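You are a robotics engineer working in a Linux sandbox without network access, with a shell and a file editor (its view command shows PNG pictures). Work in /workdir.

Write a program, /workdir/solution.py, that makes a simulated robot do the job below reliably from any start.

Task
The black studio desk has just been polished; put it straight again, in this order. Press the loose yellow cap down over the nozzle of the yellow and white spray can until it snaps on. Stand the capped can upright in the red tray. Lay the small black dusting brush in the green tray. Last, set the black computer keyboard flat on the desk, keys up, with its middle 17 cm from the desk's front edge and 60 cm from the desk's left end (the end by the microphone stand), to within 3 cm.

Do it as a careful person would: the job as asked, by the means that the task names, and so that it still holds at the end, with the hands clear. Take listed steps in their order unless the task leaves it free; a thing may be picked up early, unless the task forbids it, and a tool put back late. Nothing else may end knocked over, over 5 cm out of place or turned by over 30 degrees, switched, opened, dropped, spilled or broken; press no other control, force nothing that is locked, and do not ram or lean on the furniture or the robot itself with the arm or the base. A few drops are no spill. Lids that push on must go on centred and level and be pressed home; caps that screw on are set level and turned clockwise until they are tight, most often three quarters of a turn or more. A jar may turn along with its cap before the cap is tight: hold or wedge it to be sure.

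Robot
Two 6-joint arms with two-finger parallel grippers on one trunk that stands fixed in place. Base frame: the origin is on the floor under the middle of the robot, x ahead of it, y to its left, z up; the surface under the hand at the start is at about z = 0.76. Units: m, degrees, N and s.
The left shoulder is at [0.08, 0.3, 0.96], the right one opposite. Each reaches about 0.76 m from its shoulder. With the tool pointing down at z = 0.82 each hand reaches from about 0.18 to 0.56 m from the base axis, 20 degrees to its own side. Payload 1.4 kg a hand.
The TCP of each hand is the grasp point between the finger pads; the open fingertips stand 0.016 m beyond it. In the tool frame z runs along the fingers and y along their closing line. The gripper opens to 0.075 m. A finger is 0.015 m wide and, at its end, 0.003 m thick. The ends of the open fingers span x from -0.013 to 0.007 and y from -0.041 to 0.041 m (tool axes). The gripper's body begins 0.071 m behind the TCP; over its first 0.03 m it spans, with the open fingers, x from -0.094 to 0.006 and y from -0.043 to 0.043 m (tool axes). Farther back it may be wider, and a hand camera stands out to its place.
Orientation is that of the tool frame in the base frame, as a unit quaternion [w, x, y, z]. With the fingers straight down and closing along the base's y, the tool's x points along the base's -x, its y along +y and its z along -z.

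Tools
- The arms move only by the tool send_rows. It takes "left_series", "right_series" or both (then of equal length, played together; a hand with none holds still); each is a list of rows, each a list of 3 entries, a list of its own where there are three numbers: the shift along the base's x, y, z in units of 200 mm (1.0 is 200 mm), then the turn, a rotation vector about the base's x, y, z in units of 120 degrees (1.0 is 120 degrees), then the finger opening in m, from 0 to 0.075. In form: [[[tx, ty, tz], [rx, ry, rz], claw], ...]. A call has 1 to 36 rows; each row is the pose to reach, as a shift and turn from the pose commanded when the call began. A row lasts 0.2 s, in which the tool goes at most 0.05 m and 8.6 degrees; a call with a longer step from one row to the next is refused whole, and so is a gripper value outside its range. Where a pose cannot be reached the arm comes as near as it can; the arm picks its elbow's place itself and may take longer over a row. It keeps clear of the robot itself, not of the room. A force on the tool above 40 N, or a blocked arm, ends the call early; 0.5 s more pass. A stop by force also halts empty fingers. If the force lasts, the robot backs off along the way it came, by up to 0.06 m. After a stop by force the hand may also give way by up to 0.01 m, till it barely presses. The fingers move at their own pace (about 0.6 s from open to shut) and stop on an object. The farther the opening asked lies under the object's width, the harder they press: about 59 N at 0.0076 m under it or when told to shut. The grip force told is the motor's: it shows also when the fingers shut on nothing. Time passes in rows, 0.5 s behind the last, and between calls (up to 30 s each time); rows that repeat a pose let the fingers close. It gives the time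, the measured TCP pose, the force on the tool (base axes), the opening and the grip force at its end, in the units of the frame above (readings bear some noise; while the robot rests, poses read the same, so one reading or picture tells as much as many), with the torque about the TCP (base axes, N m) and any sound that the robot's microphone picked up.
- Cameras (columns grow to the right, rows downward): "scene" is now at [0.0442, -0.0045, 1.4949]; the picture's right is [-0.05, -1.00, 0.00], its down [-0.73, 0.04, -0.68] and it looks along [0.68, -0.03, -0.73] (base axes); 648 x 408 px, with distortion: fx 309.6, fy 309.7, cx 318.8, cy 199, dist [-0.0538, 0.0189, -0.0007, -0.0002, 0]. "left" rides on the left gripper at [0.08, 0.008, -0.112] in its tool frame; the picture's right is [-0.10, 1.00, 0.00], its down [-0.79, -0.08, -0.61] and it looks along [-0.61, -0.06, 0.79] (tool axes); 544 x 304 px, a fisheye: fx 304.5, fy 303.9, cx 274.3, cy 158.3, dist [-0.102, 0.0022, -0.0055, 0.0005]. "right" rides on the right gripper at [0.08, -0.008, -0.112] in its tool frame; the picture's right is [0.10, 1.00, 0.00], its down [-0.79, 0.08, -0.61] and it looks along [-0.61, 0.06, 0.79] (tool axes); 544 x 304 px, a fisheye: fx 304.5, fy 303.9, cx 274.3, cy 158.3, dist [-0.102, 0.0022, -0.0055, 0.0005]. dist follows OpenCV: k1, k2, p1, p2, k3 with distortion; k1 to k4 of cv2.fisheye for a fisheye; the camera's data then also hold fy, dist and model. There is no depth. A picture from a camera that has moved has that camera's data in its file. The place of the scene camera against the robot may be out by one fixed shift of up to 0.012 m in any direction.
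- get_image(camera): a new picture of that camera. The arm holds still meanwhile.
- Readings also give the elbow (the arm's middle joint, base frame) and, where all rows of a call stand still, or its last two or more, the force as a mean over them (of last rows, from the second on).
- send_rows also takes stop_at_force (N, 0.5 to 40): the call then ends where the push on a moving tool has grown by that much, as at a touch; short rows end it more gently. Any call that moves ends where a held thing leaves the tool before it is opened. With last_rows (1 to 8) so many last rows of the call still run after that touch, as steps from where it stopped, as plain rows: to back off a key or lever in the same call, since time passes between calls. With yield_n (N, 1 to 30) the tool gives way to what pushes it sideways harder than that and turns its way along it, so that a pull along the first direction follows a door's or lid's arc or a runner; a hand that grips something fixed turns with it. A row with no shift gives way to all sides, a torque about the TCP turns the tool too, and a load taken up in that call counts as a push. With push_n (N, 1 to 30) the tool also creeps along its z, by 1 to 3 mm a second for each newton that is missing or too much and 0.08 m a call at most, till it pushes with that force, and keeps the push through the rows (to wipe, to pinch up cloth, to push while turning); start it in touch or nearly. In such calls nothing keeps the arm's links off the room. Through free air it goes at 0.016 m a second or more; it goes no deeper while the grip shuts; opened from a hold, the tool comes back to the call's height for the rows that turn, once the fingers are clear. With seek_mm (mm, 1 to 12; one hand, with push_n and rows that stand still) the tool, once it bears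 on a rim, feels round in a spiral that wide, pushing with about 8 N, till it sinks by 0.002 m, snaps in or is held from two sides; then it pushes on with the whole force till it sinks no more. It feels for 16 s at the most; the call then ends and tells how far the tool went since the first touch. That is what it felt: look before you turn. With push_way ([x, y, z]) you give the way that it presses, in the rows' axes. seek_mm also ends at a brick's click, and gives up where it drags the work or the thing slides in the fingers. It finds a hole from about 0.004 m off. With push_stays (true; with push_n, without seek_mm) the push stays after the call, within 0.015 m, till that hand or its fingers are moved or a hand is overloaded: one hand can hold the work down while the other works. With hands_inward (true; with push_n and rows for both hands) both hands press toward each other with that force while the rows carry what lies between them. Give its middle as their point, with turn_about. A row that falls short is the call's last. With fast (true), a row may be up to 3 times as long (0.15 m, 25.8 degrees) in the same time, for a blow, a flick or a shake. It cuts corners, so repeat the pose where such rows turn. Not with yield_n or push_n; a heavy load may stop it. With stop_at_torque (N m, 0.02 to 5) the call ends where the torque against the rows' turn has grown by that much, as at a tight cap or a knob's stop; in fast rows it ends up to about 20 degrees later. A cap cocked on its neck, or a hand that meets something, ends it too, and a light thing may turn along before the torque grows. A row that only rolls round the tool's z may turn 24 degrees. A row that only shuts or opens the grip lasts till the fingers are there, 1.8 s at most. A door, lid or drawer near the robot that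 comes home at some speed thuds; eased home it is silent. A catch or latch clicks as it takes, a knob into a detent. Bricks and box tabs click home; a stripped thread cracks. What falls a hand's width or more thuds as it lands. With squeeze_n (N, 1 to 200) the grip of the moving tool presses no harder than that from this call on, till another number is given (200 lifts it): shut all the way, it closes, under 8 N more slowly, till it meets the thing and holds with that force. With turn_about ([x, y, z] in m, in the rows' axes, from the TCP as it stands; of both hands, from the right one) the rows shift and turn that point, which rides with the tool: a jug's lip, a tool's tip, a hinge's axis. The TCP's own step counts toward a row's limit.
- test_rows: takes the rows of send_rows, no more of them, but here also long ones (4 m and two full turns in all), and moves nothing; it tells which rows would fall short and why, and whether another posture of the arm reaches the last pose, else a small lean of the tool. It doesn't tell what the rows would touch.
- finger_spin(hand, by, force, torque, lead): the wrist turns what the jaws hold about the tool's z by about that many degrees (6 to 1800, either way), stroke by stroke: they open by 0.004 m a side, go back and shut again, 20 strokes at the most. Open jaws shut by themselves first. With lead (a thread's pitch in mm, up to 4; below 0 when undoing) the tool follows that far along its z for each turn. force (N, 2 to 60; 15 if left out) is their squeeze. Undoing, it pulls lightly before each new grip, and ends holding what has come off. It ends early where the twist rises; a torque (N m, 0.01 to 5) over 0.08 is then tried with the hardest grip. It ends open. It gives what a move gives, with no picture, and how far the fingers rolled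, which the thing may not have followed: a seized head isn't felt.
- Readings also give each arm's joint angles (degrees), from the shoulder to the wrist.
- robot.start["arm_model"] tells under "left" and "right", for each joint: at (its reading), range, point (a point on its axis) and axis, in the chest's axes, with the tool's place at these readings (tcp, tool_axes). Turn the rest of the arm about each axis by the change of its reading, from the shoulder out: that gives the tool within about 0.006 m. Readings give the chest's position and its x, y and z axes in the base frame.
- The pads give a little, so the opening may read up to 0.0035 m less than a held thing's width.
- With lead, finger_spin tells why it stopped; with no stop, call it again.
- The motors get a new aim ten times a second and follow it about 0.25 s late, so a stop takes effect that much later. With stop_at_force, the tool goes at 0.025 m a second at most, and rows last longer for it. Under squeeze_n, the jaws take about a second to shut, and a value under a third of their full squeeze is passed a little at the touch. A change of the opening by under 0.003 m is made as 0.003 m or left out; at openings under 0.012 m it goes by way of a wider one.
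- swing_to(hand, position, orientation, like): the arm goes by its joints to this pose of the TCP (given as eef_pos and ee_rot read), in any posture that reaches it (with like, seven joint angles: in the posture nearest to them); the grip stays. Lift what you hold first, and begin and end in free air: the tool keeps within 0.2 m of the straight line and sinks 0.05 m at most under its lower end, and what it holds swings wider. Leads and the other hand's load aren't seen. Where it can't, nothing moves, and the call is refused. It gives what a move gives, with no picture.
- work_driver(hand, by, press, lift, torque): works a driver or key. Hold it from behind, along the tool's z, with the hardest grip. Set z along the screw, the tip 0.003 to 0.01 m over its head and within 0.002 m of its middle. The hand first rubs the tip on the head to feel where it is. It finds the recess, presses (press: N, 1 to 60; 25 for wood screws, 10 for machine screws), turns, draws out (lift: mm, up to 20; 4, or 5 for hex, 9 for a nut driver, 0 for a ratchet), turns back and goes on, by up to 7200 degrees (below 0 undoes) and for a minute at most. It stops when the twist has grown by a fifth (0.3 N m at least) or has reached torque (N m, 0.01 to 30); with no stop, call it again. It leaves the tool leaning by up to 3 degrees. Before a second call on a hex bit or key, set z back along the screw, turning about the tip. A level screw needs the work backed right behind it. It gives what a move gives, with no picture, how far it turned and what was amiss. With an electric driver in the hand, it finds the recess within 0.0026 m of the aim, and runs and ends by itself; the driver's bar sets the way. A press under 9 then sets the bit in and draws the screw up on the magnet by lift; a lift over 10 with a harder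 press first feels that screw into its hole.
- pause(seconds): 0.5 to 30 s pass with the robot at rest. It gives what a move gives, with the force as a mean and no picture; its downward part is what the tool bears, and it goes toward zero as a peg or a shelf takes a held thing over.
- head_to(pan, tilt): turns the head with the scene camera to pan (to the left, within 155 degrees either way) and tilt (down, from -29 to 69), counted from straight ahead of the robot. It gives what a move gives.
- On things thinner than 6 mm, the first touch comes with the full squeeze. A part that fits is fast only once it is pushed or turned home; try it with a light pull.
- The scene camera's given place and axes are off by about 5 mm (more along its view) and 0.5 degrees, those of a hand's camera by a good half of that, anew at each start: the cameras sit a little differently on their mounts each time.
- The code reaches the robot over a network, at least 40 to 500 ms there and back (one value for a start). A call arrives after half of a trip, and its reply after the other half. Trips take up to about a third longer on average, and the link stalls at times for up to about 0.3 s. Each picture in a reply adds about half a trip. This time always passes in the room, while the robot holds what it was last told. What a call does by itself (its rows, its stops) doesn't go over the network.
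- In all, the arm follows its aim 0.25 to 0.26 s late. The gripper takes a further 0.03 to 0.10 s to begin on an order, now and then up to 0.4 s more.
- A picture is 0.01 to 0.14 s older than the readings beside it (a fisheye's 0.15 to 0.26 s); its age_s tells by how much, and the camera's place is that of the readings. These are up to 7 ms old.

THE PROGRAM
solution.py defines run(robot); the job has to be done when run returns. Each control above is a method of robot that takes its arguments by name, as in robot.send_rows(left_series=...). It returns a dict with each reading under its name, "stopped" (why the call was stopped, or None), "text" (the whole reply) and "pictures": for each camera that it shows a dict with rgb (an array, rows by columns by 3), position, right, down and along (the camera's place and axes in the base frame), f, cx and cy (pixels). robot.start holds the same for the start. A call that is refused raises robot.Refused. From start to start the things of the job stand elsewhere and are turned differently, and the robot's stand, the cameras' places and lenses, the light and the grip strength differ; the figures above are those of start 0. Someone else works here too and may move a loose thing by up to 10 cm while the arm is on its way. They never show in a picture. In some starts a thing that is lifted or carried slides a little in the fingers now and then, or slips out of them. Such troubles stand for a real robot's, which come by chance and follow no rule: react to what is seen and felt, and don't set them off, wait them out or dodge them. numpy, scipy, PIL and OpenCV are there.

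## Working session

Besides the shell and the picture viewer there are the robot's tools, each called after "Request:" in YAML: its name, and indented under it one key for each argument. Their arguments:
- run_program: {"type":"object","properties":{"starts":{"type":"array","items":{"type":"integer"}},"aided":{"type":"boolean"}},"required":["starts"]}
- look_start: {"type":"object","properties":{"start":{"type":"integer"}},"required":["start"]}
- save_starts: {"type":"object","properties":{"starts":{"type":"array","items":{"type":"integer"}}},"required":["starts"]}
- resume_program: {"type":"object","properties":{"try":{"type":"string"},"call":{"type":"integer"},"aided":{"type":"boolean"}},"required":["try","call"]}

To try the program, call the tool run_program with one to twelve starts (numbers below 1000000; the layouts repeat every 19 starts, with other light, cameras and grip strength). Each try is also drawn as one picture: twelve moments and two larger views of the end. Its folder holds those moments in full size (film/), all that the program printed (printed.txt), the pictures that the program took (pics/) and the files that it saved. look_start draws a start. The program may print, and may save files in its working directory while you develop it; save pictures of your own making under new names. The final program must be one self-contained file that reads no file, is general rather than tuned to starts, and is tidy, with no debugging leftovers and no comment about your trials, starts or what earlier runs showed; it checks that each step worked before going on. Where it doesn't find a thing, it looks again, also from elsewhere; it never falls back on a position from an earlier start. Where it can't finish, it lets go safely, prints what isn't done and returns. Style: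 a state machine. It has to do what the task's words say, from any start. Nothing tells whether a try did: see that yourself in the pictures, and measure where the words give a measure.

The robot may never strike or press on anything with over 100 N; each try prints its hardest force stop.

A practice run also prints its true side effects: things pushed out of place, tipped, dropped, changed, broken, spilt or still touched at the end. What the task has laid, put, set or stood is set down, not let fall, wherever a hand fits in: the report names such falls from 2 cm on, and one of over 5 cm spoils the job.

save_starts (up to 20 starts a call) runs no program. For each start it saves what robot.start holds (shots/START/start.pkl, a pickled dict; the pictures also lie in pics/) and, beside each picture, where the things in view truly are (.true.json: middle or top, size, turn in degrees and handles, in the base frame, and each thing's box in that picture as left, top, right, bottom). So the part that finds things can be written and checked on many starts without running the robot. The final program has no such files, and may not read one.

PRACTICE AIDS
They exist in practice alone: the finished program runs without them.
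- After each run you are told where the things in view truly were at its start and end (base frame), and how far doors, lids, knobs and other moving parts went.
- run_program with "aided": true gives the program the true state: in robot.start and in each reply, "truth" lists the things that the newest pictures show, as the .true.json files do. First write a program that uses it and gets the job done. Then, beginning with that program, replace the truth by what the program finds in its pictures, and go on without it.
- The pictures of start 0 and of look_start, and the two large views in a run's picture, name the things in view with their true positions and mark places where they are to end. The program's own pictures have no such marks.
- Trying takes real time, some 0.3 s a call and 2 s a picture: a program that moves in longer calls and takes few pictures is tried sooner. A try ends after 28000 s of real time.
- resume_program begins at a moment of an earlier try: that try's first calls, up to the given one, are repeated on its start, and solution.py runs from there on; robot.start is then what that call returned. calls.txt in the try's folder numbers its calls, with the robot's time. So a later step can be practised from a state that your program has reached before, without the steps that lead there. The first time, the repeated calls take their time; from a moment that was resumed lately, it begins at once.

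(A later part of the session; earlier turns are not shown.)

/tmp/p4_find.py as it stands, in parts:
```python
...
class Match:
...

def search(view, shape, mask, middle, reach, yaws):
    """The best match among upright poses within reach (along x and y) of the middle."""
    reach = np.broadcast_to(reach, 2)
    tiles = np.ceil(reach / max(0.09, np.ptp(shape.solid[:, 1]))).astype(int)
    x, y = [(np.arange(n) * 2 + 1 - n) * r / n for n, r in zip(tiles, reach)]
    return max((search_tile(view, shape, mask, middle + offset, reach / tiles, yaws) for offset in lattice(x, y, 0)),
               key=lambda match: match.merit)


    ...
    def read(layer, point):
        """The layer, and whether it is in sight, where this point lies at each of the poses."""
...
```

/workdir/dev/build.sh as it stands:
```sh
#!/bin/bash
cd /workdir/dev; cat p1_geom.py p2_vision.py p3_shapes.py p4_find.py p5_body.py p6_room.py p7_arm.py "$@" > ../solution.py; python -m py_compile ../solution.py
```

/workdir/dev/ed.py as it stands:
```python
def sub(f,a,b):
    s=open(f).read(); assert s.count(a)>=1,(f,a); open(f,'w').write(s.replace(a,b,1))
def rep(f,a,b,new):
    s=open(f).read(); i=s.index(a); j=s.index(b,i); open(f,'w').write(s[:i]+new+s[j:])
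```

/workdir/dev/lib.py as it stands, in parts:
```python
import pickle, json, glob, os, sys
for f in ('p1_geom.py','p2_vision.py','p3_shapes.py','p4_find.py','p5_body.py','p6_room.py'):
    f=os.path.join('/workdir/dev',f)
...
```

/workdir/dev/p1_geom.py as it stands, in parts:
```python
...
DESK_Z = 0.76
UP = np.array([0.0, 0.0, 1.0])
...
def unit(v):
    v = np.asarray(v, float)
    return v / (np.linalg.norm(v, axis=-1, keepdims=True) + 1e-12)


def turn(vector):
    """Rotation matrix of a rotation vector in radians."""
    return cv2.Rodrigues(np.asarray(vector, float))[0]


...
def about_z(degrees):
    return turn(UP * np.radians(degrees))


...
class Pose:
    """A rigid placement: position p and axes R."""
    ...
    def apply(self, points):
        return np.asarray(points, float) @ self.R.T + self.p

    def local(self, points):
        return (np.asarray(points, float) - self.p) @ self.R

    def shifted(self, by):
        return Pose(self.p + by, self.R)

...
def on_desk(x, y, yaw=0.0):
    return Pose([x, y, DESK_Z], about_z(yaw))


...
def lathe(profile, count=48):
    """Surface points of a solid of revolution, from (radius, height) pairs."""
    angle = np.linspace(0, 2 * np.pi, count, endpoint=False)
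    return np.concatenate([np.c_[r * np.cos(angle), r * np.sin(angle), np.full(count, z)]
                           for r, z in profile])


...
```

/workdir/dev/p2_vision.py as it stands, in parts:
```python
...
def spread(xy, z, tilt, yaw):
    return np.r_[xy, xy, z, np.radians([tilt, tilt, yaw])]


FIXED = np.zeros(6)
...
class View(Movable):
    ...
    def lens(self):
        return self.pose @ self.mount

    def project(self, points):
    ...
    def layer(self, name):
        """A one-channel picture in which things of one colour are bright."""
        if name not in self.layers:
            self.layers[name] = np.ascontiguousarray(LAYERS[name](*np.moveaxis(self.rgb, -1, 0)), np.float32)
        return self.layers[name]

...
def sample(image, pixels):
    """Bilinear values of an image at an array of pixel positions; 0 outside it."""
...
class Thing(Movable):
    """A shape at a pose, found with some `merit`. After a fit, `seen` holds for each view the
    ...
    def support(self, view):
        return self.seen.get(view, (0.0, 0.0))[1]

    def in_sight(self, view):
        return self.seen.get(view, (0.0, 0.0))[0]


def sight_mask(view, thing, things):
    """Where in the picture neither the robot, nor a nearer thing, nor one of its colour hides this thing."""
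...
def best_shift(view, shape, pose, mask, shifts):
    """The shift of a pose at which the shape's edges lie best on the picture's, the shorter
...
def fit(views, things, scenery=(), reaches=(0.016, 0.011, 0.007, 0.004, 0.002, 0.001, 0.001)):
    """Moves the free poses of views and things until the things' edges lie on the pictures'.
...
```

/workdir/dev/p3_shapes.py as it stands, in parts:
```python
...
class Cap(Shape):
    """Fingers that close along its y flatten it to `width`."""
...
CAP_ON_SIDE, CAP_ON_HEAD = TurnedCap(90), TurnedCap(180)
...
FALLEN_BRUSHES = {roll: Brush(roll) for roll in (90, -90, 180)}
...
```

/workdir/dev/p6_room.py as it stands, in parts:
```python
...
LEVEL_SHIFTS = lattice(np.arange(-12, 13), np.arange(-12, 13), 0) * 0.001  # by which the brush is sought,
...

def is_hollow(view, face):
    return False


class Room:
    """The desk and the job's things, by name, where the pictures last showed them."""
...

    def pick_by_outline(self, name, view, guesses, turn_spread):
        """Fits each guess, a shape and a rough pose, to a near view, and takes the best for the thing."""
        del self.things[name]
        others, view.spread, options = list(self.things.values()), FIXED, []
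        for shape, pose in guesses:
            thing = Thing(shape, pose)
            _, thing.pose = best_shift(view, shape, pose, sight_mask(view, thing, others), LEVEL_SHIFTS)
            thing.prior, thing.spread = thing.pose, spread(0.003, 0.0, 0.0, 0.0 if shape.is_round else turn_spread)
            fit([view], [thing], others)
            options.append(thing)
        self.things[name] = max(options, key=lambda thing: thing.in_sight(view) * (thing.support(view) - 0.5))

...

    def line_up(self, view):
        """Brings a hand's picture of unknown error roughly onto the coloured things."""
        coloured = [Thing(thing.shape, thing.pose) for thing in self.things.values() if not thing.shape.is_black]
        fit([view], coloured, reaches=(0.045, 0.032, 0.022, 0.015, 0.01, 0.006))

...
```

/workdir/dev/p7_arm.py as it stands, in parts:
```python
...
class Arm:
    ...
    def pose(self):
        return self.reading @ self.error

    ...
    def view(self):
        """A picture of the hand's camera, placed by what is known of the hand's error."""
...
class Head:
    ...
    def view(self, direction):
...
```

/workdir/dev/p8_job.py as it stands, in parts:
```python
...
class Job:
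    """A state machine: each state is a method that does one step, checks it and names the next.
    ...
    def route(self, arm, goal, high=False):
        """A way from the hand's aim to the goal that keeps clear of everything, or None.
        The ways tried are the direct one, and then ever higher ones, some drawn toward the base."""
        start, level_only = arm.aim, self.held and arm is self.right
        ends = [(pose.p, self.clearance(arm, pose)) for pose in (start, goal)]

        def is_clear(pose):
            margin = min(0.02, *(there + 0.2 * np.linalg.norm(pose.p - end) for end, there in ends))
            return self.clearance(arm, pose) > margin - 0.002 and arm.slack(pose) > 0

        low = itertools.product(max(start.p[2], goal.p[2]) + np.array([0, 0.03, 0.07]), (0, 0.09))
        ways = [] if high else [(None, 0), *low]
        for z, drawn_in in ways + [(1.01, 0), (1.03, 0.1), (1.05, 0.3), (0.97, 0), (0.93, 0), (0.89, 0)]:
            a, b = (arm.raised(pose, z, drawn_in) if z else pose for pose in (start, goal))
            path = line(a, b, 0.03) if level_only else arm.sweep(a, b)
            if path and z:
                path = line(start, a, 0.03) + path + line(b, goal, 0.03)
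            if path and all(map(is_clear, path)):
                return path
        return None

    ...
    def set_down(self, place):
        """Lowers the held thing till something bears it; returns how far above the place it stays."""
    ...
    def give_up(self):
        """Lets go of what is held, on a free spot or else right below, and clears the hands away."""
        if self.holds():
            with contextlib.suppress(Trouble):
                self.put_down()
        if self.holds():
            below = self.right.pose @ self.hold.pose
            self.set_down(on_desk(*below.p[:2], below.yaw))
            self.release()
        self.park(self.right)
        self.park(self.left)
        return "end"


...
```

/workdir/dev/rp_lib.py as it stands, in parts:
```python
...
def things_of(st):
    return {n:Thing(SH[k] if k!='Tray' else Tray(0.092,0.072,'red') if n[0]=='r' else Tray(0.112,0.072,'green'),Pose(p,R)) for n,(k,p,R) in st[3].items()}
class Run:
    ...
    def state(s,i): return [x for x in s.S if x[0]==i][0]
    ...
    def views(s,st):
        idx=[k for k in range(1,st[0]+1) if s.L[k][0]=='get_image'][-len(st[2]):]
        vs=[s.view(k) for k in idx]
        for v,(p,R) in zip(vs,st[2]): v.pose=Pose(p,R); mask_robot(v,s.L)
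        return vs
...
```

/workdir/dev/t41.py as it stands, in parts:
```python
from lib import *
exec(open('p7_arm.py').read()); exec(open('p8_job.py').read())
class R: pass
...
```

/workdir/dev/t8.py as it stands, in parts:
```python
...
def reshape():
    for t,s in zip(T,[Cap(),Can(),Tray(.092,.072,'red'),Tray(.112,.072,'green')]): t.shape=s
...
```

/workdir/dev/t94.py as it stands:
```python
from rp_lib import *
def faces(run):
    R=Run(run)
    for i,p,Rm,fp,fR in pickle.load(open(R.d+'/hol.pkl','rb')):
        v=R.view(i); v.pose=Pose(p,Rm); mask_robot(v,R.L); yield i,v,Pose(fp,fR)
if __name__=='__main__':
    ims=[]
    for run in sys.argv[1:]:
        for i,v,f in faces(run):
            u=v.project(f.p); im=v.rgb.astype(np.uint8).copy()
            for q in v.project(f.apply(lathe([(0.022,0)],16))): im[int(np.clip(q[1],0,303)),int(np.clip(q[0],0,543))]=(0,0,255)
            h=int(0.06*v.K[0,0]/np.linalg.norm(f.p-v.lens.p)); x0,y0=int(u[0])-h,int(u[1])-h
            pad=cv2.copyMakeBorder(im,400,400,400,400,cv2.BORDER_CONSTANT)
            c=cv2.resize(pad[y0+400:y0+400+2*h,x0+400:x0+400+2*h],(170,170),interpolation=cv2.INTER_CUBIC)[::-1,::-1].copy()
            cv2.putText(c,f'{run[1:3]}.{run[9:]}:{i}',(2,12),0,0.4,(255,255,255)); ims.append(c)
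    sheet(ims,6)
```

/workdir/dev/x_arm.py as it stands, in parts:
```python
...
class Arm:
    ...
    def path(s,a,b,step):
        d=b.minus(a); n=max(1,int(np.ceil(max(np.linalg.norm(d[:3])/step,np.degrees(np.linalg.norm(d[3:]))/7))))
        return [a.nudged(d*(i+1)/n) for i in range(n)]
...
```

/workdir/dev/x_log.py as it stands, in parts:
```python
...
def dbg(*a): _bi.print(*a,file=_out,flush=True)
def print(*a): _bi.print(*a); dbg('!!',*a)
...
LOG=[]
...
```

View /workdir/pics/a.png

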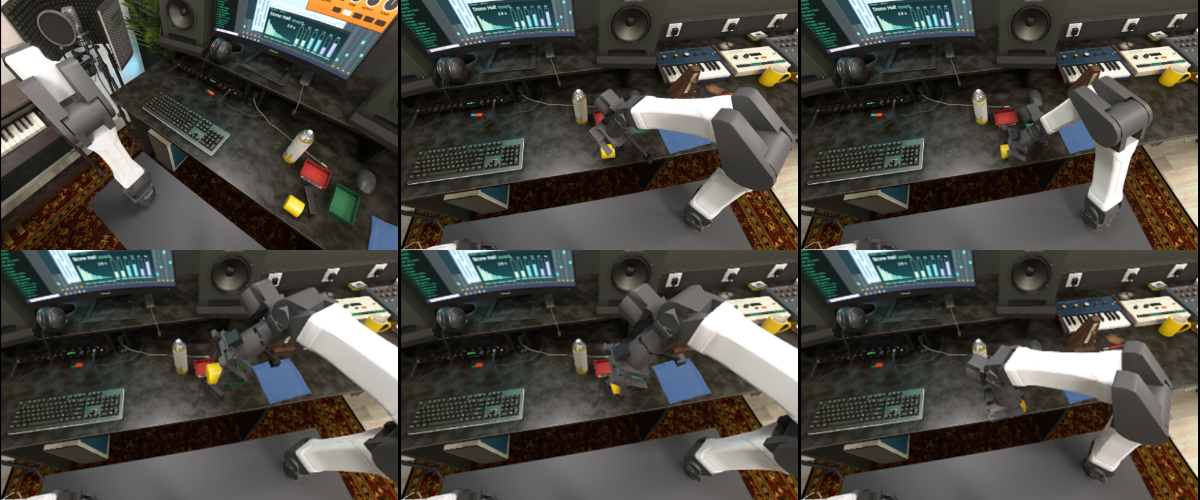

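```bash
cd /workdir/dev && cat > t95.py <<'EOF'
from t94 import *
ims=[]
R=Run('042_start5')
for i in (295,299,303,111):
    st=R.state(i); T=things_of(st); v=R.views(st)[-1]; v.spread=FIXED
    c=T.pop('cap'); others=list(T.values())
    for z in (0.0,0.006):
      out=[]
      for shape,yaw in [(Cap(),0),(CAP_ON_HEAD,0)]+[(CAP_ON_SIDE,y) for y in range(0,180,20)]:
        t=Thing(shape,Pose(c.pose.p,about_z(yaw)))
        _,t.pose=best_shift(v,shape,t.pose,sight_mask(v,t,others),LEVEL_SHIFTS)
        t.prior,t.spread=t.pose,spread(0.003+z,z,0,0 if shape.is_round else 10); fit([v],[t],others); out.append(t)
      print(i,z,[round(float(t.support(v)),2) for t in out],(out[1].pose.p*1000).round(),(c.pose.p*1000).round())
EOF
python t95.py; grep -n "lid middle" -o /workdir/runs/042_start5/*.txt | head -1; awk '/== survey 285/,/== take_cap/' /workdir/runs/042_start5/log.txt | tail -2 | cut -c1-100
```

```text
295 0.0 [0.51, 0.89, 0.55, 0.55, 0.55, 0.28, 0.38, 0.38, 0.31, 0.64, 0.62] [ 317. -298.  760.] [ 314. -300.  760.]
295 0.006 [0.95, 1.0, 0.57, 0.6, 0.59, 0.41, 0.41, 0.41, 0.44, 0.62, 0.62] [ 316. -298.  763.] [ 314. -300.  760.]
299 0.0 [0.64, 0.93, 0.6, 0.6, 0.34, 0.4, 0.42, 0.47, 0.61, 0.61, 0.61] [ 317. -301.  760.] [ 316. -298.  760.]
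299 0.006 [1.0, 1.0, 0.57, 0.57, 0.44, 0.45, 0.46, 0.45, 0.59, 0.59, 0.6] [ 315. -300.  762.] [ 316. -298.  760.]
303 0.0 [0.53, 0.69, 0.53, 0.54, 0.54, 0.35, 0.35, 0.36, 0.36, 0.65, 0.64] [ 317. -299.  760.] [ 320. -301.  760.]
303 0.006 [0.97, 1.0, 0.57, 0.59, 0.6, 0.41, 0.42, 0.41, 0.42, 0.62, 0.6] [ 315. -299.  763.] [ 320. -301.  760.]
111 0.0 [0.84, 1.0, 0.41, 0.62, 0.61, 0.6, 0.6, 0.21, 0.4, 0.36, 0.42] [308. -20. 760.] [302. -21. 760.]
111 0.006 [0.94, 1.0, 0.26, 0.6, 0.6, 0.6, 0.6, 0.23, 0.42, 0.4, 0.41] [308. -21. 760.] [302. -21. 760.]
   S {'keyboard': (399, 421, 0), 'desk': (243, 860, 0), 'can': (490, -60, 171), 'cap': (314, -300, 1
== take_cap 291 t 417.1
```

```bash
cd /workdir/dev && cat > e_tmp.py <<'EOF'
from ed import *
rep('p6_room.py','    def pick_by_outline','    def line_up','''    def pick_by_outline(self, name, view, guesses, play):
        """Fits each guess, a shape and a rough pose, to a near view, and takes the best for the thing."""
        del self.things[name]
        others, view.spread, options = list(self.things.values()), FIXED, []
        for shape, pose in guesses:
            thing = Thing(shape, pose)
            _, thing.pose = best_shift(view, shape, pose, sight_mask(view, thing, others), LEVEL_SHIFTS)
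            thing.prior, thing.spread = thing.pose, play
            fit([view], [thing], others)
            options.append(thing)
        self.things[name] = max(options, key=lambda thing: thing.in_sight(view) * (thing.support(view) - 0.5))
        return self[name]

    def tell_how_brush_lies(self, view):
        """From a near view of a fallen brush's tufts, finds where its stock is."""
        tufts = self["brush"].pose
        guesses = [(shape, tufts @ Pose([0, -shape.tufts[:, 1].mean(), 0])) for shape in FALLEN_BRUSHES.values()]
        self.pick_by_outline("brush", view, guesses, spread(0.003, 0.0, 0.0, 4.0))

    def tell_how_cap_lies(self, view):
        """From a near view, finds whether a fallen cap stands or lies, and which way round."""
        place = self["cap"].pose
        guesses = [(CAP_ON_HEAD, place)] + [(CAP_ON_SIDE, Pose(place.p, about_z(yaw))) for yaw in range(0, 180, 20)]
        cap = self.pick_by_outline("cap", view, guesses, spread(0.008, 0.006, 0.0, 10.0))
        if cap.shape is CAP_ON_SIDE:
            facing = cap.pose @ Pose(R=about_z(180 * (cap.pose.local(view.lens.p)[0] < 0)))
            end = facing @ Pose([Cap.height / 2, 0, Cap.radius], turn([0, np.pi / 2, 0]))
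            cap.pose = facing @ Pose(R=about_z(180 * is_hollow(view, end)))
        elif not is_hollow(view, cap.pose.shifted(Cap.height * UP)):
            cap.shape = Cap()
        cap.pose.p[2] = DESK_Z

''')
sub('p8_job.py','start, level_only = arm.aim, self.held and arm is self.right','start, level_only = arm.aim, self.held and arm is self.right and not self.cap_has_fallen')
sub('p8_job.py','''        """Lets go of what is held, on a free spot or else right below, and clears the hands away."""''','''        """Lets go of what is held, on a free spot or else on the desk below, and clears the hands away."""''')
sub('p8_job.py','''            self.set_down(on_desk(*below.p[:2], below.yaw))''','''            self.set_down(on_desk(max(below.p[0], self.hold.taken_from.p[0]), below.p[1], below.yaw))''')
EOF
python e_tmp.py; cat > t96.py <<'EOF'
from t94 import *
def stats(v,f):
    disc=lathe([(r,0) for r in (0.004,0.009,0.014,0.018,0.021)],24); u=v.project(f.apply(disc)); s=sample(v.layer('shade'),u)
    A=np.c_[np.ones(len(disc)),disc[:,:2]]; res=s-A@np.linalg.lstsq(A,s,rcond=None)[0]
    rim=sample(v.layer('shade'),v.project(f.apply(lathe([(r,0) for r in (0.0255,0.0265,0.0275)],24)))).reshape(3,24).max(0)
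    return 'ptp %5.1f res %4.1f rim-in %5.1f lowrim %5.1f ang %2.0f'%(np.ptp(np.percentile(s,[10,90])),res.std(),np.median(rim)-np.median(s),np.percentile(rim-s[-24:],20),np.degrees(np.arccos(unit(f.local(v.lens.p))[2])))
if __name__=='__main__':
  for run in sys.argv[1:]:
    for i,v,f in faces(run): print(run,i,'top ' if f.R[2,2]>.5 else 'side',stats(v,f))
EOF
python t96.py 042_start0 042_start5; cat > t97.py <<'EOF'
from t96 import *
for d in sorted(glob.glob('/workdir/runs/039_*'))+sorted(glob.glob('/workdir/runs/035_*')):
    R=Run(os.path.basename(d))
    for st in R.S:
        T=things_of(st)
        if 'cap' not in T or T['cap'].pose.p[2]>0.765: continue
        v=R.views(st)[-1]; dd=np.linalg.norm(v.lens.p-T['cap'].pose.p)
        if 0.18<dd<0.25: print(os.path.basename(d),st[0],stats(v,T['cap'].pose.shifted(Cap.height*UP))); break
EOF
python t97.py
```

```text
042_start0 20 top  ptp  10.2 res  1.0 rim-in -12.8 lowrim -51.0 ang 48
042_start0 66 side ptp  17.3 res  2.7 rim-in  -0.5 lowrim  -7.9 ang 72
042_start0 70 side ptp  29.6 res  5.1 rim-in  25.0 lowrim   1.7 ang 42
042_start5 20 top  ptp   7.1 res  1.4 rim-in  -5.9 lowrim -23.7 ang 49
042_start5 65 side ptp  24.7 res  5.1 rim-in  -0.2 lowrim  -9.2 ang 70
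042_start5 69 side ptp  26.0 res  3.7 rim-in  18.8 lowrim  -0.7 ang 41
042_start5 111 top  ptp  20.3 res  1.8 rim-in   5.8 lowrim  -2.5 ang 48
042_start5 151 side ptp  20.8 res  2.6 rim-in   0.8 lowrim  -3.0 ang 70
042_start5 155 side ptp  15.2 res  2.8 rim-in   3.8 lowrim  -4.3 ang 39
042_start5 197 top  ptp  23.0 res  2.4 rim-in   8.1 lowrim  -5.0 ang 46
042_start5 238 side ptp  20.5 res  2.8 rim-in  -1.7 lowrim  -2.3 ang 71
042_start5 242 side ptp  15.9 res  2.4 rim-in   2.5 lowrim  -5.7 ang 40
042_start5 295 side ptp  34.8 res 10.0 rim-in -41.3 lowrim -36.2 ang 57
042_start5 299 top  ptp  20.5 res  6.7 rim-in  18.1 lowrim   3.2 ang 61
042_start5 303 side ptp  35.8 res  8.6 rim-in -29.5 lowrim -28.1 ang 57
039_start77 24 ptp   0.0 res  0.0 rim-in   0.0 lowrim   0.0 ang 38
039_start78 26 ptp   4.0 res  0.9 rim-in -15.9 lowrim -37.7 ang 54
039_start79 23 ptp   0.0 res  0.0 rim-in   0.0 lowrim   0.0 ang 30
039_start80 20 ptp   0.0 res  0.0 rim-in   0.0 lowrim   0.0 ang 29
039_start81 20 ptp   0.0 res  0.0 rim-in   0.0 lowrim   0.0 ang 34
039_start82 20 ptp   0.0 res  0.0 rim-in   0.0 lowrim   0.0 ang 27
039_start83 20 ptp   0.0 res  0.0 rim-in   0.0 lowrim   0.0 ang 22
039_start84 20 ptp   0.0 res  0.0 rim-in   0.0 lowrim   0.0 ang 35
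039_start85 20 ptp   0.0 res  0.0 rim-in   0.0 lowrim   0.0 ang 26
039_start86 61 ptp  13.9 res  2.3 rim-in -14.7 lowrim -39.6 ang 56
039_start87 20 ptp   0.0 res  0.0 rim-in   0.0 lowrim   0.0 ang 25
039_start88 20 ptp   0.0 res  0.0 rim-in   0.0 lowrim   0.0 ang 27
035_start64 20 ptp   0.0 res  0.0 rim-in   0.0 lowrim   0.0 ang 23
035_start69 20 ptp   0.0 res  0.0 rim-in   0.0 lowrim   0.0 ang 27
035_start70 20 ptp   0.0 res  0.0 rim-in   0.0 lowrim   0.0 ang 18
035_start75 20 ptp   0.0 res  0.0 rim-in   0.0 lowrim   0.0 ang 14
035_start76 24 ptp   0.0 res  0.0 rim-in   0.0 lowrim   0.0 ang 36
```

```bash
cd /workdir/dev && cat > t96.py <<'EOF'
from t94 import *
def stats(v,f):
    S=v.layer('shade')
    disc=lathe([(r,0) for r in (0.004,0.009,0.014,0.018,0.021)],24); u=v.project(f.apply(disc)); s=sample(S,u)
    body=sample(S,v.project(f.apply(lathe([(0.024,-z) for z in (0.0,0.012,0.025,0.04,0.05)],24))))
    rr=np.arange(0.019,0.0295,0.0005)
    prof=sample(S,v.project(f.apply(lathe([(r,0) for r in rr],36)))).reshape(len(rr),36)
    step=(prof[6:]-prof[:-6]).max(0)
    rg=np.log(sample(v.rgb[...,0].copy(),u)/sample(v.rgb[...,1].copy(),u).clip(1))
    return 'dark %5.1f med %5.1f step %s ang %2.0f'%(np.percentile(s,10)-np.percentile(body,90),np.median(s)-np.percentile(body,90),np.percentile(step,[25,50,75]).round(1),np.degrees(np.arccos(unit(f.local(v.lens.p))[2])))
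if __name__=='__main__':
  for run in sys.argv[1:]:
    for i,v,f in faces(run): print(run,i,'top ' if f.R[2,2]>.5 else 'side',stats(v,f))
EOF
python t96.py 042_start0 042_start5 | head -12; cat > t97.py <<'EOF'
from t96 import *
for d in sorted(glob.glob('/workdir/runs/039_*')):
    R=Run(os.path.basename(d))
    for st in R.S:
        T=things_of(st)
        if 'cap' not in T or T['cap'].pose.p[2]>0.765 or st[0]<22: continue
        v=R.views(st)[-1]; dd=np.linalg.norm(v.lens.p-T['cap'].pose.p)
        if 0.18<dd<0.22: print(os.path.basename(d),st[0],stats(v,T['cap'].pose.shifted(Cap.height*UP))); break
EOF
python t97.py
```

```text
042_start0 20 top  dark  -5.7 med  -0.8 step [-0.4  0.8  1.1] ang 48
042_start0 66 side dark -42.0 med -32.8 step [-0.1  1.9 18.9] ang 72
042_start0 70 side dark -75.1 med -64.5 step [ 4.4 15.3 68.2] ang 42
042_start5 20 top  dark  -4.2 med  -2.0 step [0.1 0.4 1.2] ang 49
042_start5 65 side dark -41.2 med -27.7 step [-0.3  3.9 26.3] ang 70
042_start5 69 side dark -68.6 med -57.3 step [ 3.1  8.2 53.8] ang 41
042_start5 111 top  dark -26.8 med -14.9 step [ 6.8 14.3 23.3] ang 48
042_start5 151 side dark -38.3 med -27.9 step [0.6 2.4 7.5] ang 70
042_start5 155 side dark -43.4 med -35.9 step [-0.9  4.6 12.7] ang 39
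042_start5 197 top  dark -31.4 med -19.5 step [ 6.4 13.6 22.4] ang 46
042_start5 238 side dark -37.9 med -27.9 step [0.2 3.3 5.2] ang 71
042_start5 242 side dark -47.8 med -39.0 step [-1.3  4.9 13.3] ang 40
039_start77 27 dark   0.0 med   0.0 step [0. 0. 0.] ang 39
039_start78 60 dark  -7.9 med  -3.2 step [0.3 1.8 2.6] ang 55
039_start79 23 dark   0.0 med   0.0 step [0. 0. 0.] ang 30
039_start80 23 dark   0.0 med   0.0 step [0. 0. 0.] ang 30
039_start81 24 dark   0.0 med   0.0 step [0. 0. 0.] ang 34
039_start82 23 dark   0.0 med   0.0 step [0. 0. 0.] ang 29
039_start83 24 dark   0.0 med   0.0 step [0. 0. 0.] ang 21
039_start84 27 dark   0.0 med   0.0 step [0. 0. 0.] ang 35
039_start85 25 dark   0.0 med   0.0 step [0. 0. 0.] ang 29
039_start86 61 dark  -8.6 med  -1.5 step [0.1 1.6 3.9] ang 56
039_start87 23 dark   0.0 med   0.0 step [0. 0. 0.] ang 24
039_start88 24 dark   0.0 med   0.0 step [0. 0. 0.] ang 26/workdir/dev/t96.py:9: RuntimeWarning: divide by zero encountered in log
  rg=np.log(sample(v.rgb[...,0].copy(),u)/sample(v.rgb[...,1].copy(),u).clip(1))
```

```bash
cd /workdir/dev && cat > e_tmp.py <<'EOF'
from ed import *
sub('p6_room.py','''def is_hollow(view, face):
    return False


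''','')
sub('p4_find.py','''def search(view,''','''def is_hollow(view, end):
    """Whether this end of the cap, with z outward, is the open one: there the thin rim falls
    sharply into the dark inside, where the closed end's rounded corner fades softly."""
    def shades(profile):
        return sample(view.layer("shade"), view.project(end.apply(lathe(profile, 36)))).reshape(-1, 36)

    rings = shades([(radius, 0.0) for radius in np.arange(0.019, 0.0295, 0.0005)])
    inside = np.median(shades([(radius, 0.0) for radius in (0.004, 0.009, 0.014, 0.018, 0.021)]))
    lit = np.percentile(shades([(0.024, -depth) for depth in np.linspace(0, Cap.height, 5)]), 90)
    return bool(np.percentile((rings[6:] - rings[:-6]).max(0), 75) > 0.52 * (lit - inside + 10))


def search(view,''')
EOF
python e_tmp.py; cat > x_cap.py <<'EOF'


HOL=[]; FORCE=[True]
_ih=is_hollow
def is_hollow(view, face):
    HOL.append((len(LOG)-1,view.pose.p,view.pose.R,face.p,face.R)); _pk.dump(HOL,open('hol.pkl','wb'))
    r=_ih(view,face); dbg('HOLLOW',r)
    if not FORCE[0]: return r
    return True if face.R[2,2]>0.5 else not r
_thc=Room.tell_how_cap_lies
def _th(self,view):
    _thc(self,view); c=self['cap']; dbg('HOW',len(LOG)-1,type(c.shape).__name__,c.shape.is_round,(c.pose.p*1000).round(),round(c.pose.yaw),np.round(c.seen[view],2))
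Room.tell_how_cap_lies=_th
_tc=Job.take_cap
def _take(self):
    if self.visits['turn_cap']==0: self.cap_has_fallen=True
    FORCE[0]=self.visits['turn_cap']<2
    if not self.cap_has_fallen: return 'finish'
    return _tc(self)
Job.take_cap=_take
EOF
./build.sh p8_job.py x_log.py x_dbg.py x_cap.py && (cd /tmp && python -c "exec(open('/workdir/solution.py').read()); print('loads')") && python - <<'EOF'
import os; os.chdir('/workdir/dev')
import sys; sys.path.insert(0,'.')
from t94 import *
for run in ('042_start0','042_start5'): print([(i,is_hollow(v,f)) for i,v,f in faces(run)])
EOF
```

```text
loads
[(20, False), (66, False), (70, True)]
[(20, False), (65, True), (69, True), (111, True), (151, False), (155, False), (197, True), (238, False), (242, False), (295, False), (299, False), (303, False)]
```

Request:
run_program:
  starts: [0,14,22,31]

```text
start 0: the program ran to its end; ended at 147 s after 127 calls; force stops 0; side effects: none; picture: runs/043_start0/film.png
truly, at the start (base frame, m): furniture polish can middle [0.547, -0.022, 0.857], turned 81.0 degrees; reject tray top [0.53, -0.13, 0.763], turned -90.0 degrees; dusting brush middle [0.413, -0.145, 0.777], turned -149.0 degrees; tested tray top [0.48, -0.25, 0.763], turned 0.0 degrees; computer keyboard middle [0.418, 0.46, 0.768], turned -91.0 degrees; studio desk middle [0.71, -0.522, 0.384], turned -90.0 degrees; keypad five key middle [0.406, 0.297, 0.784], slid to -0.0 (shut 0.0, open 0.004); keypad two key middle [0.387, 0.297, 0.784], slid to -0.0 (shut 0.0, open 0.004); keypad six key middle [0.405, 0.278, 0.784], slid to -0.0 (shut 0.0, open 0.004); keypad four key middle [0.406, 0.315, 0.784], slid to -0.0 (shut 0.0, open 0.004); keypad three key middle [0.387, 0.278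, 0.784], slid to -0.0 (shut 0.0, open 0.004); keypad one key middle [0.387, 0.315, 0.784], slid to -0.0 (shut 0.0, open 0.004); keypad eight key middle [0.424, 0.296, 0.784], slid to -0.0 (shut 0.0, open 0.004); keypad zero key middle [0.368, 0.306, 0.784], slid to -0.0 (shut 0.0, open 0.004); keypad nine key middle [0.424, 0.278, 0.784], slid to -0.0 (shut 0.0, open 0.004); keypad seven key middle [0.425, 0.315, 0.784], slid to -0.0 (shut 0.0, open 0.004)
truly, at the end (base frame, m): furniture polish can middle [0.353, -0.243, 0.857], turned 63.0 degrees; reject tray top [0.53, -0.13, 0.763], turned -90.0 degrees; dusting brush middle [0.413, -0.145, 0.777], turned -149.0 degrees; tested tray top [0.48, -0.25, 0.763], turned 0.0 degrees; computer keyboard middle [0.418, 0.46, 0.768], turned -91.0 degrees; studio desk middle [0.71, -0.522, 0.384], turned -90.0 degrees; lid middle [0.353, -0.105, 0.788], turned -1.0 degrees; tested tray middle [0.48, -0.25, 0.772], turned 0.0 degrees; reject tray middle [0.53, -0.13, 0.772], turned -90.0 degrees; charging plug middle [0.599, -0.153, 0.763], turned -100.0 degrees; space bar middle [0.372, 0.542, 0.784], slid to -0.0 (shut 0.0, open 0.004); microfiber cloth middle [0.418, -0.452, 0.763], its own corners [[0.308, -0.359, 0.763], [0.324, -0.556, 0.763], [0.521, -0.541, 0.766], [0.506, -0.345, 0.763]], 100% lying open; alt key middle [0.373, 0.613, 0.784], slid to -0.0 (shut 0.0, open 0.004); right alt key middle [0.371, 0.472, 0.784], slid to -0.0 (shut 0.0, open 0.004); system key middle [0.373, 0.636, 0.784], slid to -0.0 (shut 0.0, open 0.004); function key middle [0.37, 0.449, 0.784], slid to -0.0 (shut 0.0, open 0.004)
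truly, parts that move: keypad five key slides from 0 (shut) to 4 (open) mm: -0 at the start, -0 to -0 on the way, -0 at the end; keypad two key slides from 0 (shut) to 4 (open) mm: -0 at the start, -0 to -0 on the way, -0 at the end; keypad six key slides from 0 (shut) to 4 (open) mm: -0 at the start, -0 to -0 on the way, -0 at the end; keypad four key slides from 0 (shut) to 4 (open) mm: -0 at the start, -0 to -0 on the way, -0 at the end; keypad three key slides from 0 (shut) to 4 (open) mm: -0 at the start, -0 to -0 on the way, -0 at the end; keypad one key slides from 0 (shut) to 4 (open) mm: -0 at the start, -0 to -0 on the way, -0 at the end; keypad eight key slides from 0 (shut) to 4 (open) mm: -0 at the start, -0 to -0 on the way, -0 at the end; keypad zero key slides from 0 (shut) to 4 (open) mm: -0 at the start, -0 to -0 on the way, -0 at the end
put_down: the cap does not come down on the desk
survey: the right arm was hindered: by its reach or by a touch
survey: no clear way to the side
back_off: the right arm cannot reach
back_off: the right arm cannot reach
back_off: the right arm cannot reach
back_off: the right arm cannot reach
back_off: the right arm cannot reach
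back_off: the right arm cannot reach
back_off: the right arm cannot reach
back_off: the right arm cannot reach
back_off: the right arm cannot reach
back_off: the right arm cannot reach
back_off: the right arm cannot reach
back_off: the right arm cannot reach
back_off: the right arm cannot reach
back_off: the right arm cannot reach
back_off: the right arm cannot reach
back_off: the right arm cannot reach
back_off: the right arm cannot reach
back_off: the right arm cannot reach
give_up: no clear way to the side
Not done: cap not pressed on; can not in the red tray; brush not in the green tray; keyboard not in its place

start 14: the program ran to its end; ended at 344 s after 230 calls; force stops 0; side effects: none; picture: runs/043_start14/film.png
truly, at the start (base frame, m): furniture polish can middle [0.493, -0.048, 0.857], turned 85.0 degrees; reject tray top [0.53, -0.18, 0.763], turned -90.0 degrees; dusting brush middle [0.339, -0.297, 0.777], turned 37.0 degrees; tested tray top [0.48, -0.3, 0.763], turned 0.0 degrees; computer keyboard middle [0.368, 0.332, 0.768], turned -91.0 degrees; studio desk middle [0.71, -0.572, 0.384], turned -90.0 degrees; equals key middle [0.395, 0.308, 0.784], slid to -0.0 (shut 0.0, open 0.004); backspace key middle [0.395, 0.28, 0.784], slid to -0.0 (shut 0.0, open 0.004); close bracket key middle [0.376, 0.299, 0.784], slid to -0.0 (shut 0.0, open 0.004); f ten key middle [0.42, 0.308, 0.784], slid to -0.0 (shut 0.0, open 0.004); f eleven key middle [0.419, 0.289, 0.784], slid to -0.0 (shut 0.0, open 0.004); minus key middle [0.395, 0.327, 0.784], slid to -0.0 (shut 0.0, open 0.004); open bracket key middle [0.376, 0.318, 0.784], slid to -0.0 (shut 0.0, open 0.004); backslash key middle [0.376, 0.276, 0.784], slid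 to -0.0 (shut 0.0, open 0.004); f nine key middle [0.42, 0.327, 0.784], slid to -0.0 (shut 0.0, open 0.004); f twelve key middle [0.419, 0.271, 0.784], slid to -0.0 (shut 0.0, open 0.004)
truly, at the end (base frame, m): furniture polish can middle [0.435, -0.206, 0.857], turned 67.0 degrees; reject tray top [0.53, -0.18, 0.763], turned -90.0 degrees; dusting brush middle [0.339, -0.297, 0.777], turned 37.0 degrees; tested tray top [0.48, -0.3, 0.763], turned 0.0 degrees; computer keyboard middle [0.368, 0.332, 0.768], turned -91.0 degrees; studio desk middle [0.71, -0.572, 0.384], turned -90.0 degrees; microfiber cloth middle [0.418, -0.502, 0.763], its own corners [[0.308, -0.409, 0.763], [0.324, -0.606, 0.763], [0.521, -0.591, 0.766], [0.506, -0.395, 0.763]], 100% lying open; metronome weight middle [0.56, -0.575, 0.902], slid to 0.04 (shut 0.0, open 0.075); metronome rod middle [0.56, -0.575, 0.877], turned to 0.0 degrees (shut 0.0, open 22.0); tested tray middle [0.48, -0.3, 0.772], turned 0.0 degrees; control key middle [0.323, 0.531, 0.784], slid to -0.0 (shut 0.0, open 0.004); metronome middle [0.599, -0.575, 0.86], turned -90.0 degrees; system key middle [0.323, 0.508, 0.784], slid to -0.0 (shut 0.0, open 0.004); alt key middle [0.323, 0.485, 0.784], slid to -0.0 (shut 0.0, open 0.004); shift key middle [0.342, 0.522, 0.784], slid to -0.0 (shut 0.0, open 0.004); z key middle [0.341, 0.491, 0.784], slid to -0.0 (shut 0.0, open 0.004)
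truly, parts that move: equals key slides from 0 (shut) to 4 (open) mm: -0 at the start, -0 to -0 on the way, -0 at the end; backspace key slides from 0 (shut) to 4 (open) mm: -0 at the start, -0 to -0 on the way, -0 at the end; close bracket key slides from 0 (shut) to 4 (open) mm: -0 at the start, -0 to -0 on the way, -0 at the end; f ten key slides from 0 (shut) to 4 (open) mm: -0 at the start, -0 to -0 on the way, -0 at the end; f eleven key slides from 0 (shut) to 4 (open) mm: -0 at the start, -0 to -0 on the way, -0 at the end; minus key slides from 0 (shut) to 4 (open) mm: -0 at the start, -0 to -0 on the way, -0 at the end; open bracket key slides from 0 (shut) to 4 (open) mm: -0 at the start, -0 to -0 on the way, -0 at the end; backslash key slides from 0 (shut) to 4 (open) mm: -0 at the start, -0 to -0 on the way, -0 at the end
survey: no clear way to the side
inspect_cap: it is not plain how the cap lies
turn_cap: no clear way to the cap
Not done: cap not pressed on; can not in the red tray; brush not in the green tray; keyboard not in its place

start 22: the program ran to its end; ended at 161 s after 104 calls; force stops 0; side effects: polish aerosol/cap is still touched; picture: runs/043_start22/film.png
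truly, at the start (base frame, m): furniture polish can middle [0.544, -0.053, 0.857], turned 57.0 degrees; reject tray top [0.58, -0.18, 0.763], turned -90.0 degrees; dusting brush middle [0.394, -0.326, 0.777], turned -93.0 degrees; tested tray top [0.53, -0.3, 0.763], turned 0.0 degrees; computer keyboard middle [0.483, 0.425, 0.768], turned -91.0 degrees; studio desk middle [0.76, -0.572, 0.384], turned -90.0 degrees; right key middle [0.434, 0.304, 0.784], slid to -0.0 (shut 0.0, open 0.004); down key middle [0.434, 0.323, 0.784], slid to -0.0 (shut 0.0, open 0.004); keypad zero key middle [0.433, 0.271, 0.784], slid to -0.0 (shut 0.0, open 0.004); left key middle [0.434, 0.342, 0.784], slid to -0.0 (shut 0.0, open 0.004); keypad one key middle [0.452, 0.28, 0.784], slid to -0.0 (shut 0.0, open 0.004); up key middle [0.453, 0.323, 0.784], slid to -0.0 (shut 0.0, open 0.004); keypad two key middle [0.452, 0.262, 0.784], slid to -0.0 (shut 0.0, open 0.004); keypad period key middle [0.433, 0.243, 0.784], slid to -0.0 (shut 0.0, open 0.004); right control key middle [0.435, 0.367, 0.784], slid to -0.0 (shut 0.0, open 0.004); keypad four key middle [0.471, 0.28, 0.784], slid to -0.0 (shut 0.0, open 0.004)
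truly, at the end (base frame, m): furniture polish can middle [0.454, -0.206, 0.857], turned 44.0 degrees; reject tray top [0.58, -0.18, 0.763], turned -90.0 degrees; dusting brush middle [0.394, -0.326, 0.777], turned -93.0 degrees; tested tray top [0.53, -0.3, 0.763], turned 0.0 degrees; computer keyboard middle [0.483, 0.425, 0.768], turned -91.0 degrees; studio desk middle [0.76, -0.572, 0.384], turned -90.0 degrees; lid middle [0.432, 0.075, 1.077], turned -91.0 degrees; keypad enter key middle [0.442, 0.225, 0.784], slid to -0.0 (shut 0.0, open 0.004); keypad plus key middle [0.479, 0.224, 0.784], slid to -0.0 (shut 0.0, open 0.004); keypad minus key middle [0.507, 0.224, 0.784], slid to -0.0 (shut 0.0, open 0.004); keypad period key middle [0.433, 0.243, 0.784], slid to -0.0 (shut 0.0, open 0.004); keypad three key middle [0.452, 0.243, 0.784], slid to -0.0 (shut 0.0, open 0.004); keypad six key middle [0.47, 0.243, 0.784], slid to -0.0 (shut 0.0, open 0.004); keypad nine key middle [0.489, 0.243, 0.784], slid to -0.0 (shut 0.0, open 0.004); keypad star key middle [0.508, 0.242, 0.784], slid to -0.0 (shut 0.0, open 0.004); keypad two key middle [0.452, 0.262, 0.784], slid to -0.0 (shut 0.0, open 0.004)
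truly, parts that move: right key slides from 0 (shut) to 4 (open) mm: -0 at the start, -0 to -0 on the way, -0 at the end; down key slides from 0 (shut) to 4 (open) mm: -0 at the start, -0 to -0 on the way, -0 at the end; keypad zero key slides from 0 (shut) to 4 (open) mm: -0 at the start, -0 to -0 on the way, -0 at the end; left key slides from 0 (shut) to 4 (open) mm: -0 at the start, -0 to -0 on the way, -0 at the end; keypad one key slides from 0 (shut) to 4 (open) mm: -0 at the start, -0 to -0 on the way, -0 at the end; up key slides from 0 (shut) to 4 (open) mm: -0 at the start, -0 to -0 on the way, -0 at the end; keypad two key slides from 0 (shut) to 4 (open) mm: -0 at the start, -0 to -0 on the way, -0 at the end; keypad period key slides from 0 (shut) to 4 (open) mm: -0 at the start, -0 to -0 on the way, -0 at the end
put_down: no clear way to a free spot
survey: no clear way to the side
survey: no clear way to the side
put_down: no clear way to a free spot
put_down: no clear way to a free spot
put_down: no clear way to a free spot
give_up: the right arm cannot reach
Not done: cap not pressed on; can not in the red tray; brush not in the green tray; keyboard not in its place

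start 31: the program ran to its end; ended at 122 s after 102 calls; force stops 0; side effects: polish aerosol/cap is still touched; picture: runs/043_start31/film.png
truly, at the start (base frame, m): furniture polish can middle [0.503, 0.024, 0.857], turned -138.0 degrees; reject tray top [0.53, -0.13, 0.763], turned -90.0 degrees; dusting brush middle [0.382, -0.099, 0.777], turned -132.0 degrees; tested tray top [0.48, -0.25, 0.763], turned 0.0 degrees; computer keyboard middle [0.369, 0.373, 0.768], turned -91.0 degrees; studio desk middle [0.71, -0.522, 0.384], turned -90.0 degrees; insert key middle [0.395, 0.288, 0.784], slid to -0.0 (shut 0.0, open 0.004); backspace key middle [0.396, 0.321, 0.784], slid to -0.0 (shut 0.0, open 0.004); backslash key middle [0.377, 0.317, 0.784], slid to -0.0 (shut 0.0, open 0.004); f twelve key middle [0.42, 0.312, 0.784], slid to -0.0 (shut 0.0, open 0.004); delete key middle [0.376, 0.289, 0.784], slid to -0.0 (shut 0.0, open 0.004); print key middle [0.42, 0.288, 0.784], slid to -0.0 (shut 0.0, open 0.004); home key middle [0.395, 0.27, 0.784], slid to -0.0 (shut 0.0, open 0.004); f eleven key middle [0.42, 0.33, 0.784], slid to -0.0 (shut 0.0, open 0.004); end key middle [0.376, 0.27, 0.784], slid to -0.0 (shut 0.0, open 0.004); scroll key middle [0.42, 0.269, 0.784], slid to -0.0 (shut 0.0, open 0.004)
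truly, at the end (base frame, m): furniture polish can middle [0.428, -0.145, 0.858], turned -151.0 degrees; reject tray top [0.53, -0.13, 0.763], turned -90.0 degrees; dusting brush middle [0.382, -0.099, 0.777], turned -132.0 degrees; tested tray top [0.48, -0.25, 0.763], turned 0.0 degrees; computer keyboard middle [0.369, 0.373, 0.768], turned -91.0 degrees; studio desk middle [0.71, -0.522, 0.384], turned -90.0 degrees; lid middle [0.28, 0.112, 1.093], turned -89.0 degrees; keypad enter key middle [0.328, 0.173, 0.784], slid to -0.0 (shut 0.0, open 0.004); keypad period key middle [0.319, 0.191, 0.784], slid to -0.0 (shut 0.0, open 0.004); keypad three key middle [0.338, 0.191, 0.784], slid to -0.0 (shut 0.0, open 0.004); keypad plus key middle [0.365, 0.172, 0.784], slid to -0.0 (shut 0.0, open 0.004); keypad six key middle [0.356, 0.191, 0.784], slid to -0.0 (shut 0.0, open 0.004); keypad two key middle [0.338, 0.21, 0.784], slid to -0.0 (shut 0.0, open 0.004); keypad zero key middle [0.319, 0.219, 0.784], slid to -0.0 (shut 0.0, open 0.004); keypad nine key middle [0.375, 0.191, 0.784], slid to -0.0 (shut 0.0, open 0.004); keypad five key middle [0.357, 0.21, 0.784], slid to -0.0 (shut 0.0, open 0.004)
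truly, parts that move: insert key slides from 0 (shut) to 4 (open) mm: -0 at the start, -0 to -0 on the way, -0 at the end; backspace key slides from 0 (shut) to 4 (open) mm: -0 at the start, -0 to -0 on the way, -0 at the end; backslash key slides from 0 (shut) to 4 (open) mm: -0 at the start, -0 to -0 on the way, -0 at the end; f twelve key slides from 0 (shut) to 4 (open) mm: -0 at the start, -0 to -0 on the way, -0 at the end; delete key slides from 0 (shut) to 4 (open) mm: -0 at the start, -0 to -0 on the way, -0 at the end; print key slides from 0 (shut) to 4 (open) mm: -0 at the start, -0 to -0 on the way, -0 at the end; home key slides from 0 (shut) to 4 (open) mm: -0 at the start, -0 to -0 on the way, -0 at the end; f eleven key slides from 0 (shut) to 4 (open) mm: -0 at the start, -0 to -0 on the way, -0 at the end
put_down: no clear way to a free spot
survey: no clear way to the side
survey: no clear way to the side
put_down: no clear way to a free spot
put_down: no clear way to a free spot
put_down: no clear way to a free spot
give_up: the right arm cannot reach
Not done: cap not pressed on; can not in the red tray; brush not in the green tray; keyboard not in its place
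```

```bash
cd /workdir/runs; awk '/== inspect_cap/,0' 043_start0/log.txt | grep -v '^   L' | cut -c1-140 | head -48; for s in 14 22 31; do echo; grep -E '^(==|!!|HO|   \*\*)' 043_start$s/log.txt | sed 's/ t [0-9.]*//' | cut -c1-100 | tr '\n' ';' | cut -c1-1700; done
```

```text
== inspect_cap 58 t 62.0
  60 r [379 -19 865] miss [ 3.2  0.4  0.1  0.6 -0.2 -0.6] w74.5
HOLLOW False
HOW 63 TurnedCap True [405.  -4. 760.] 172 [1.   0.92]
== turn_cap 64 t 69.1
  66 r [363 -31 827] miss [-0.9  2.4  1.1  0.2 -0.3 -0.2] w74.5
  69 r [362 -28 827] miss [ 0.2 -1.4  1.1  0.2  0.   0.1] w74.5
  70 r [384 -17 805] miss [ 0.4  0.7  0.4  0.  -0.2  0.3] w74.5
  73 r [404  -6 787] miss [ 0.9  0.7 -1.  -0.4 -0.2 -0. ] w74.5
  77 r [405  -5 829] miss [-1.7 -1.1  3.2  0.3  0.1  0. ] w52.4
== put_down 78 t 85.3
  79 r [ 363 -101  824] miss [-1.6 -2.  -1.5 -0.4  0.5 -0.2] w51.8
  82 r [ 361 -103  817] miss [ 0.3 -0.2  0.8 -0.2 -0.   0.3] w51.8
  83 r [ 361 -103  814] miss [-0.5  0.3 -0.7  0.   0.2 -0.2] w51.8
  84 r [ 360 -104  810] miss [ 0.8  0.4 -1.   0.1 -0.2  0. ] w51.8
  85 r [ 359 -104  803] miss [ 2.   1.   0.7  0.6 -0.5  0. ] w51.8
  86 r [ 363 -102  798] miss [-1.6 -0.7  1.2 -0.4  0.3  0. ] w51.8
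  87 r [ 362 -102  798] miss [-0.8 -1.  -3.4  0.   0.6 -0.5] w51.8
  88 r [ 362 -102  798] miss [-0.9 -0.8 -7.8  0.   0.6 -0.5] w51.8
  89 r [ 362 -102  796] miss [ -1.4  -1.2 -10.6   0.1   0.2  -0.2] F [-0. -0. -3.] w51.8
!! put_down: the cap does not come down on the desk
== back_off 90 t 101.5
  90 r [ 360 -103  834] miss [ 2.3  1.4  2.9 -0.4 -0.1  0.1] w51.8
== survey 91 t 103.3
  92 r [336 -72 851] miss [-1.5 -2.  -6.5 -0.2  0.6 -0.2] w51.8
  94 r [306 -75 868] miss [ 0.7  1.2  4.8  0.2 -0.4 -0.1] w51.8
  97 r [295 -85 885] miss [0. 0. 0. 0. 0. 0.] w51.8
!! survey: the right arm was hindered: by its reach or by a touch
== back_off 98 t 110.2
  98 r [ 252 -125  926] miss [ 0.1  0.9 -0.9 -0.2  0.3 -0. ] w51.8
== survey 99 t 112.2
  100 r [ 278 -152  934] miss [ 1.9 -0.1 -0.8 -0.  -0.2  0.4] w51.8
  102 r [ 242 -152  941] miss [-1.1  0.2 -0.1 -0.2 -0.  -0.1] w51.8
  104 r [ 241 -189  950] miss [-0.8 -2.  -1.4 -0.2  0.1  0.2] w51.8
  106 r [ 201 -194  957] miss [ 0.1  2.6 -0.8  0.2  0.2 -0.2] w51.8
!! survey: no clear way to the side
== back_off 107 t 120.0
  106 r [ 201 -194  957] miss [ 0.1  2.6 -0.8  0.2  0.2 -0.2] w51.8
!! back_off: the right arm cannot reach
== back_off 107 t 120.0
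  106 r [ 201 -194  957] miss [ 0.1  2.6 -0.8  0.2  0.2 -0.2] w51.8
!! back_off: the right arm cannot reach
== back_off 107 t 120.0
  106 r [ 201 -194  957] miss [ 0.1  2.6 -0.8  0.2  0.2 -0.2] w51.8
!! back_off: the right arm cannot reach
== back_off 107 t 120.0
  106 r [ 201 -194  957] miss [ 0.1  2.6 -0.8  0.2  0.2 -0.2] w51.8
!! back_off: the right arm cannot reach

== survey 3;== take_cap 16;== fetch_can 16;== put_down 31;== survey 46;== take_cap 55;== inspect_cap 55;HOLLOW False;HOW 60 TurnedCap True [402. -53. 760.] 166 [1.   0.94];== turn_cap 61;== put_down 75;== survey 90;!! survey: no clear way to the side;== back_off 98;== survey 98;== take_cap 108;== fetch_can 108;== put_down 124;== survey 139;== take_cap 145;== inspect_cap 145;HOLLOW True;HOW 149 TurnedCap False [ 373. -117.  760.] -93 [1. 1.];HOLLOW True;HOW 153 TurnedCap False [ 377. -115.  760.] -94 [1. 1.];HOLLOW True;HOW 157 TurnedCap False [ 376. -115.  760.] -94 [1. 1.];!! inspect_cap: it is not plain how the cap lies;== back_off 158;== survey 158;== take_cap 164;== inspect_cap 164;HOLLOW False;HOW 168 TurnedCap False [ 373. -117.  760.] 87 [1. 1.];HOLLOW True;HOW 172 TurnedCap False [ 374. -117.  760.] -93 [1. 1.];== turn_cap 173;!! turn_cap: no clear way to the cap;== back_off 174;== survey 174;== take_cap 180;== inspect_cap 180;HOLLOW False;HOW 184 TurnedCap False [ 373. -117.  760.] -93 [1. 1.];HOLLOW True;HOW 188 TurnedCap False [ 375. -117.  760.] 86 [1. 1.];== turn_cap 189;== put_down 203;== survey 218;== take_cap 224;== inspect_cap 224;HOLLOW False;HOW 228 Cap True [ 337. -141.  760.] 167 [1. 1.];== finish 229;!! Not done: cap not pressed on; can not in the red tray; brush not in the green tray; keyboard not ;

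== survey 3;== take_cap 16;== fetch_can 16;== put_down 32;== survey 47;== take_cap 56;== inspect_cap 56;HOLLOW False;HOW 61 TurnedCap True [450. -49. 760.] 169 [1.   0.98];== turn_cap 62;== put_down 75;!! put_down: no clear way to a free spot;== back_off 75;== survey 76;!! survey: no clear way to the side;== back_off 84;== survey 85;!! survey: no clear way to the side;== back_off 93;== put_down 94;!! put_down: no clear way to a free spot;== back_off 94;== put_down 95;!! put_down: no clear way to a free spot;== back_off 95;== put_down 96;!! put_down: no clear way to a free spot;== back_off 96;== give_up 97;== put_down 97;!! give_up: the right arm cannot reach;!! Not done: cap not pressed on; can not in the red tray; brush not in the green tray; keyboard not ;

== survey 3;== take_cap 16;== fetch_can 16;== put_down 31;== survey 46;== take_cap 55;== inspect_cap 55;HOLLOW False;HOW 60 TurnedCap True [406.  -1. 760.] 173 [1.   0.94];== turn_cap 61;== put_down 77;!! put_down: no clear way to a free spot;== back_off 77;== survey 78;!! survey: no clear way to the side;== back_off 86;== survey 87;!! survey: no clear way to the side;== back_off 95;== put_down 96;!! put_down: no clear way to a free spot;== back_off 96;== put_down 97;!! put_down: no clear way to a free spot;== back_off 97;== put_down 98;!! put_down: no clear way to a free spot;== back_off 98;== give_up 99;== put_down 99;!! give_up: the right arm cannot reach;!! Not done: cap not pressed on; can not in the red tray; brush not in the green tray; keyboard not ;
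```

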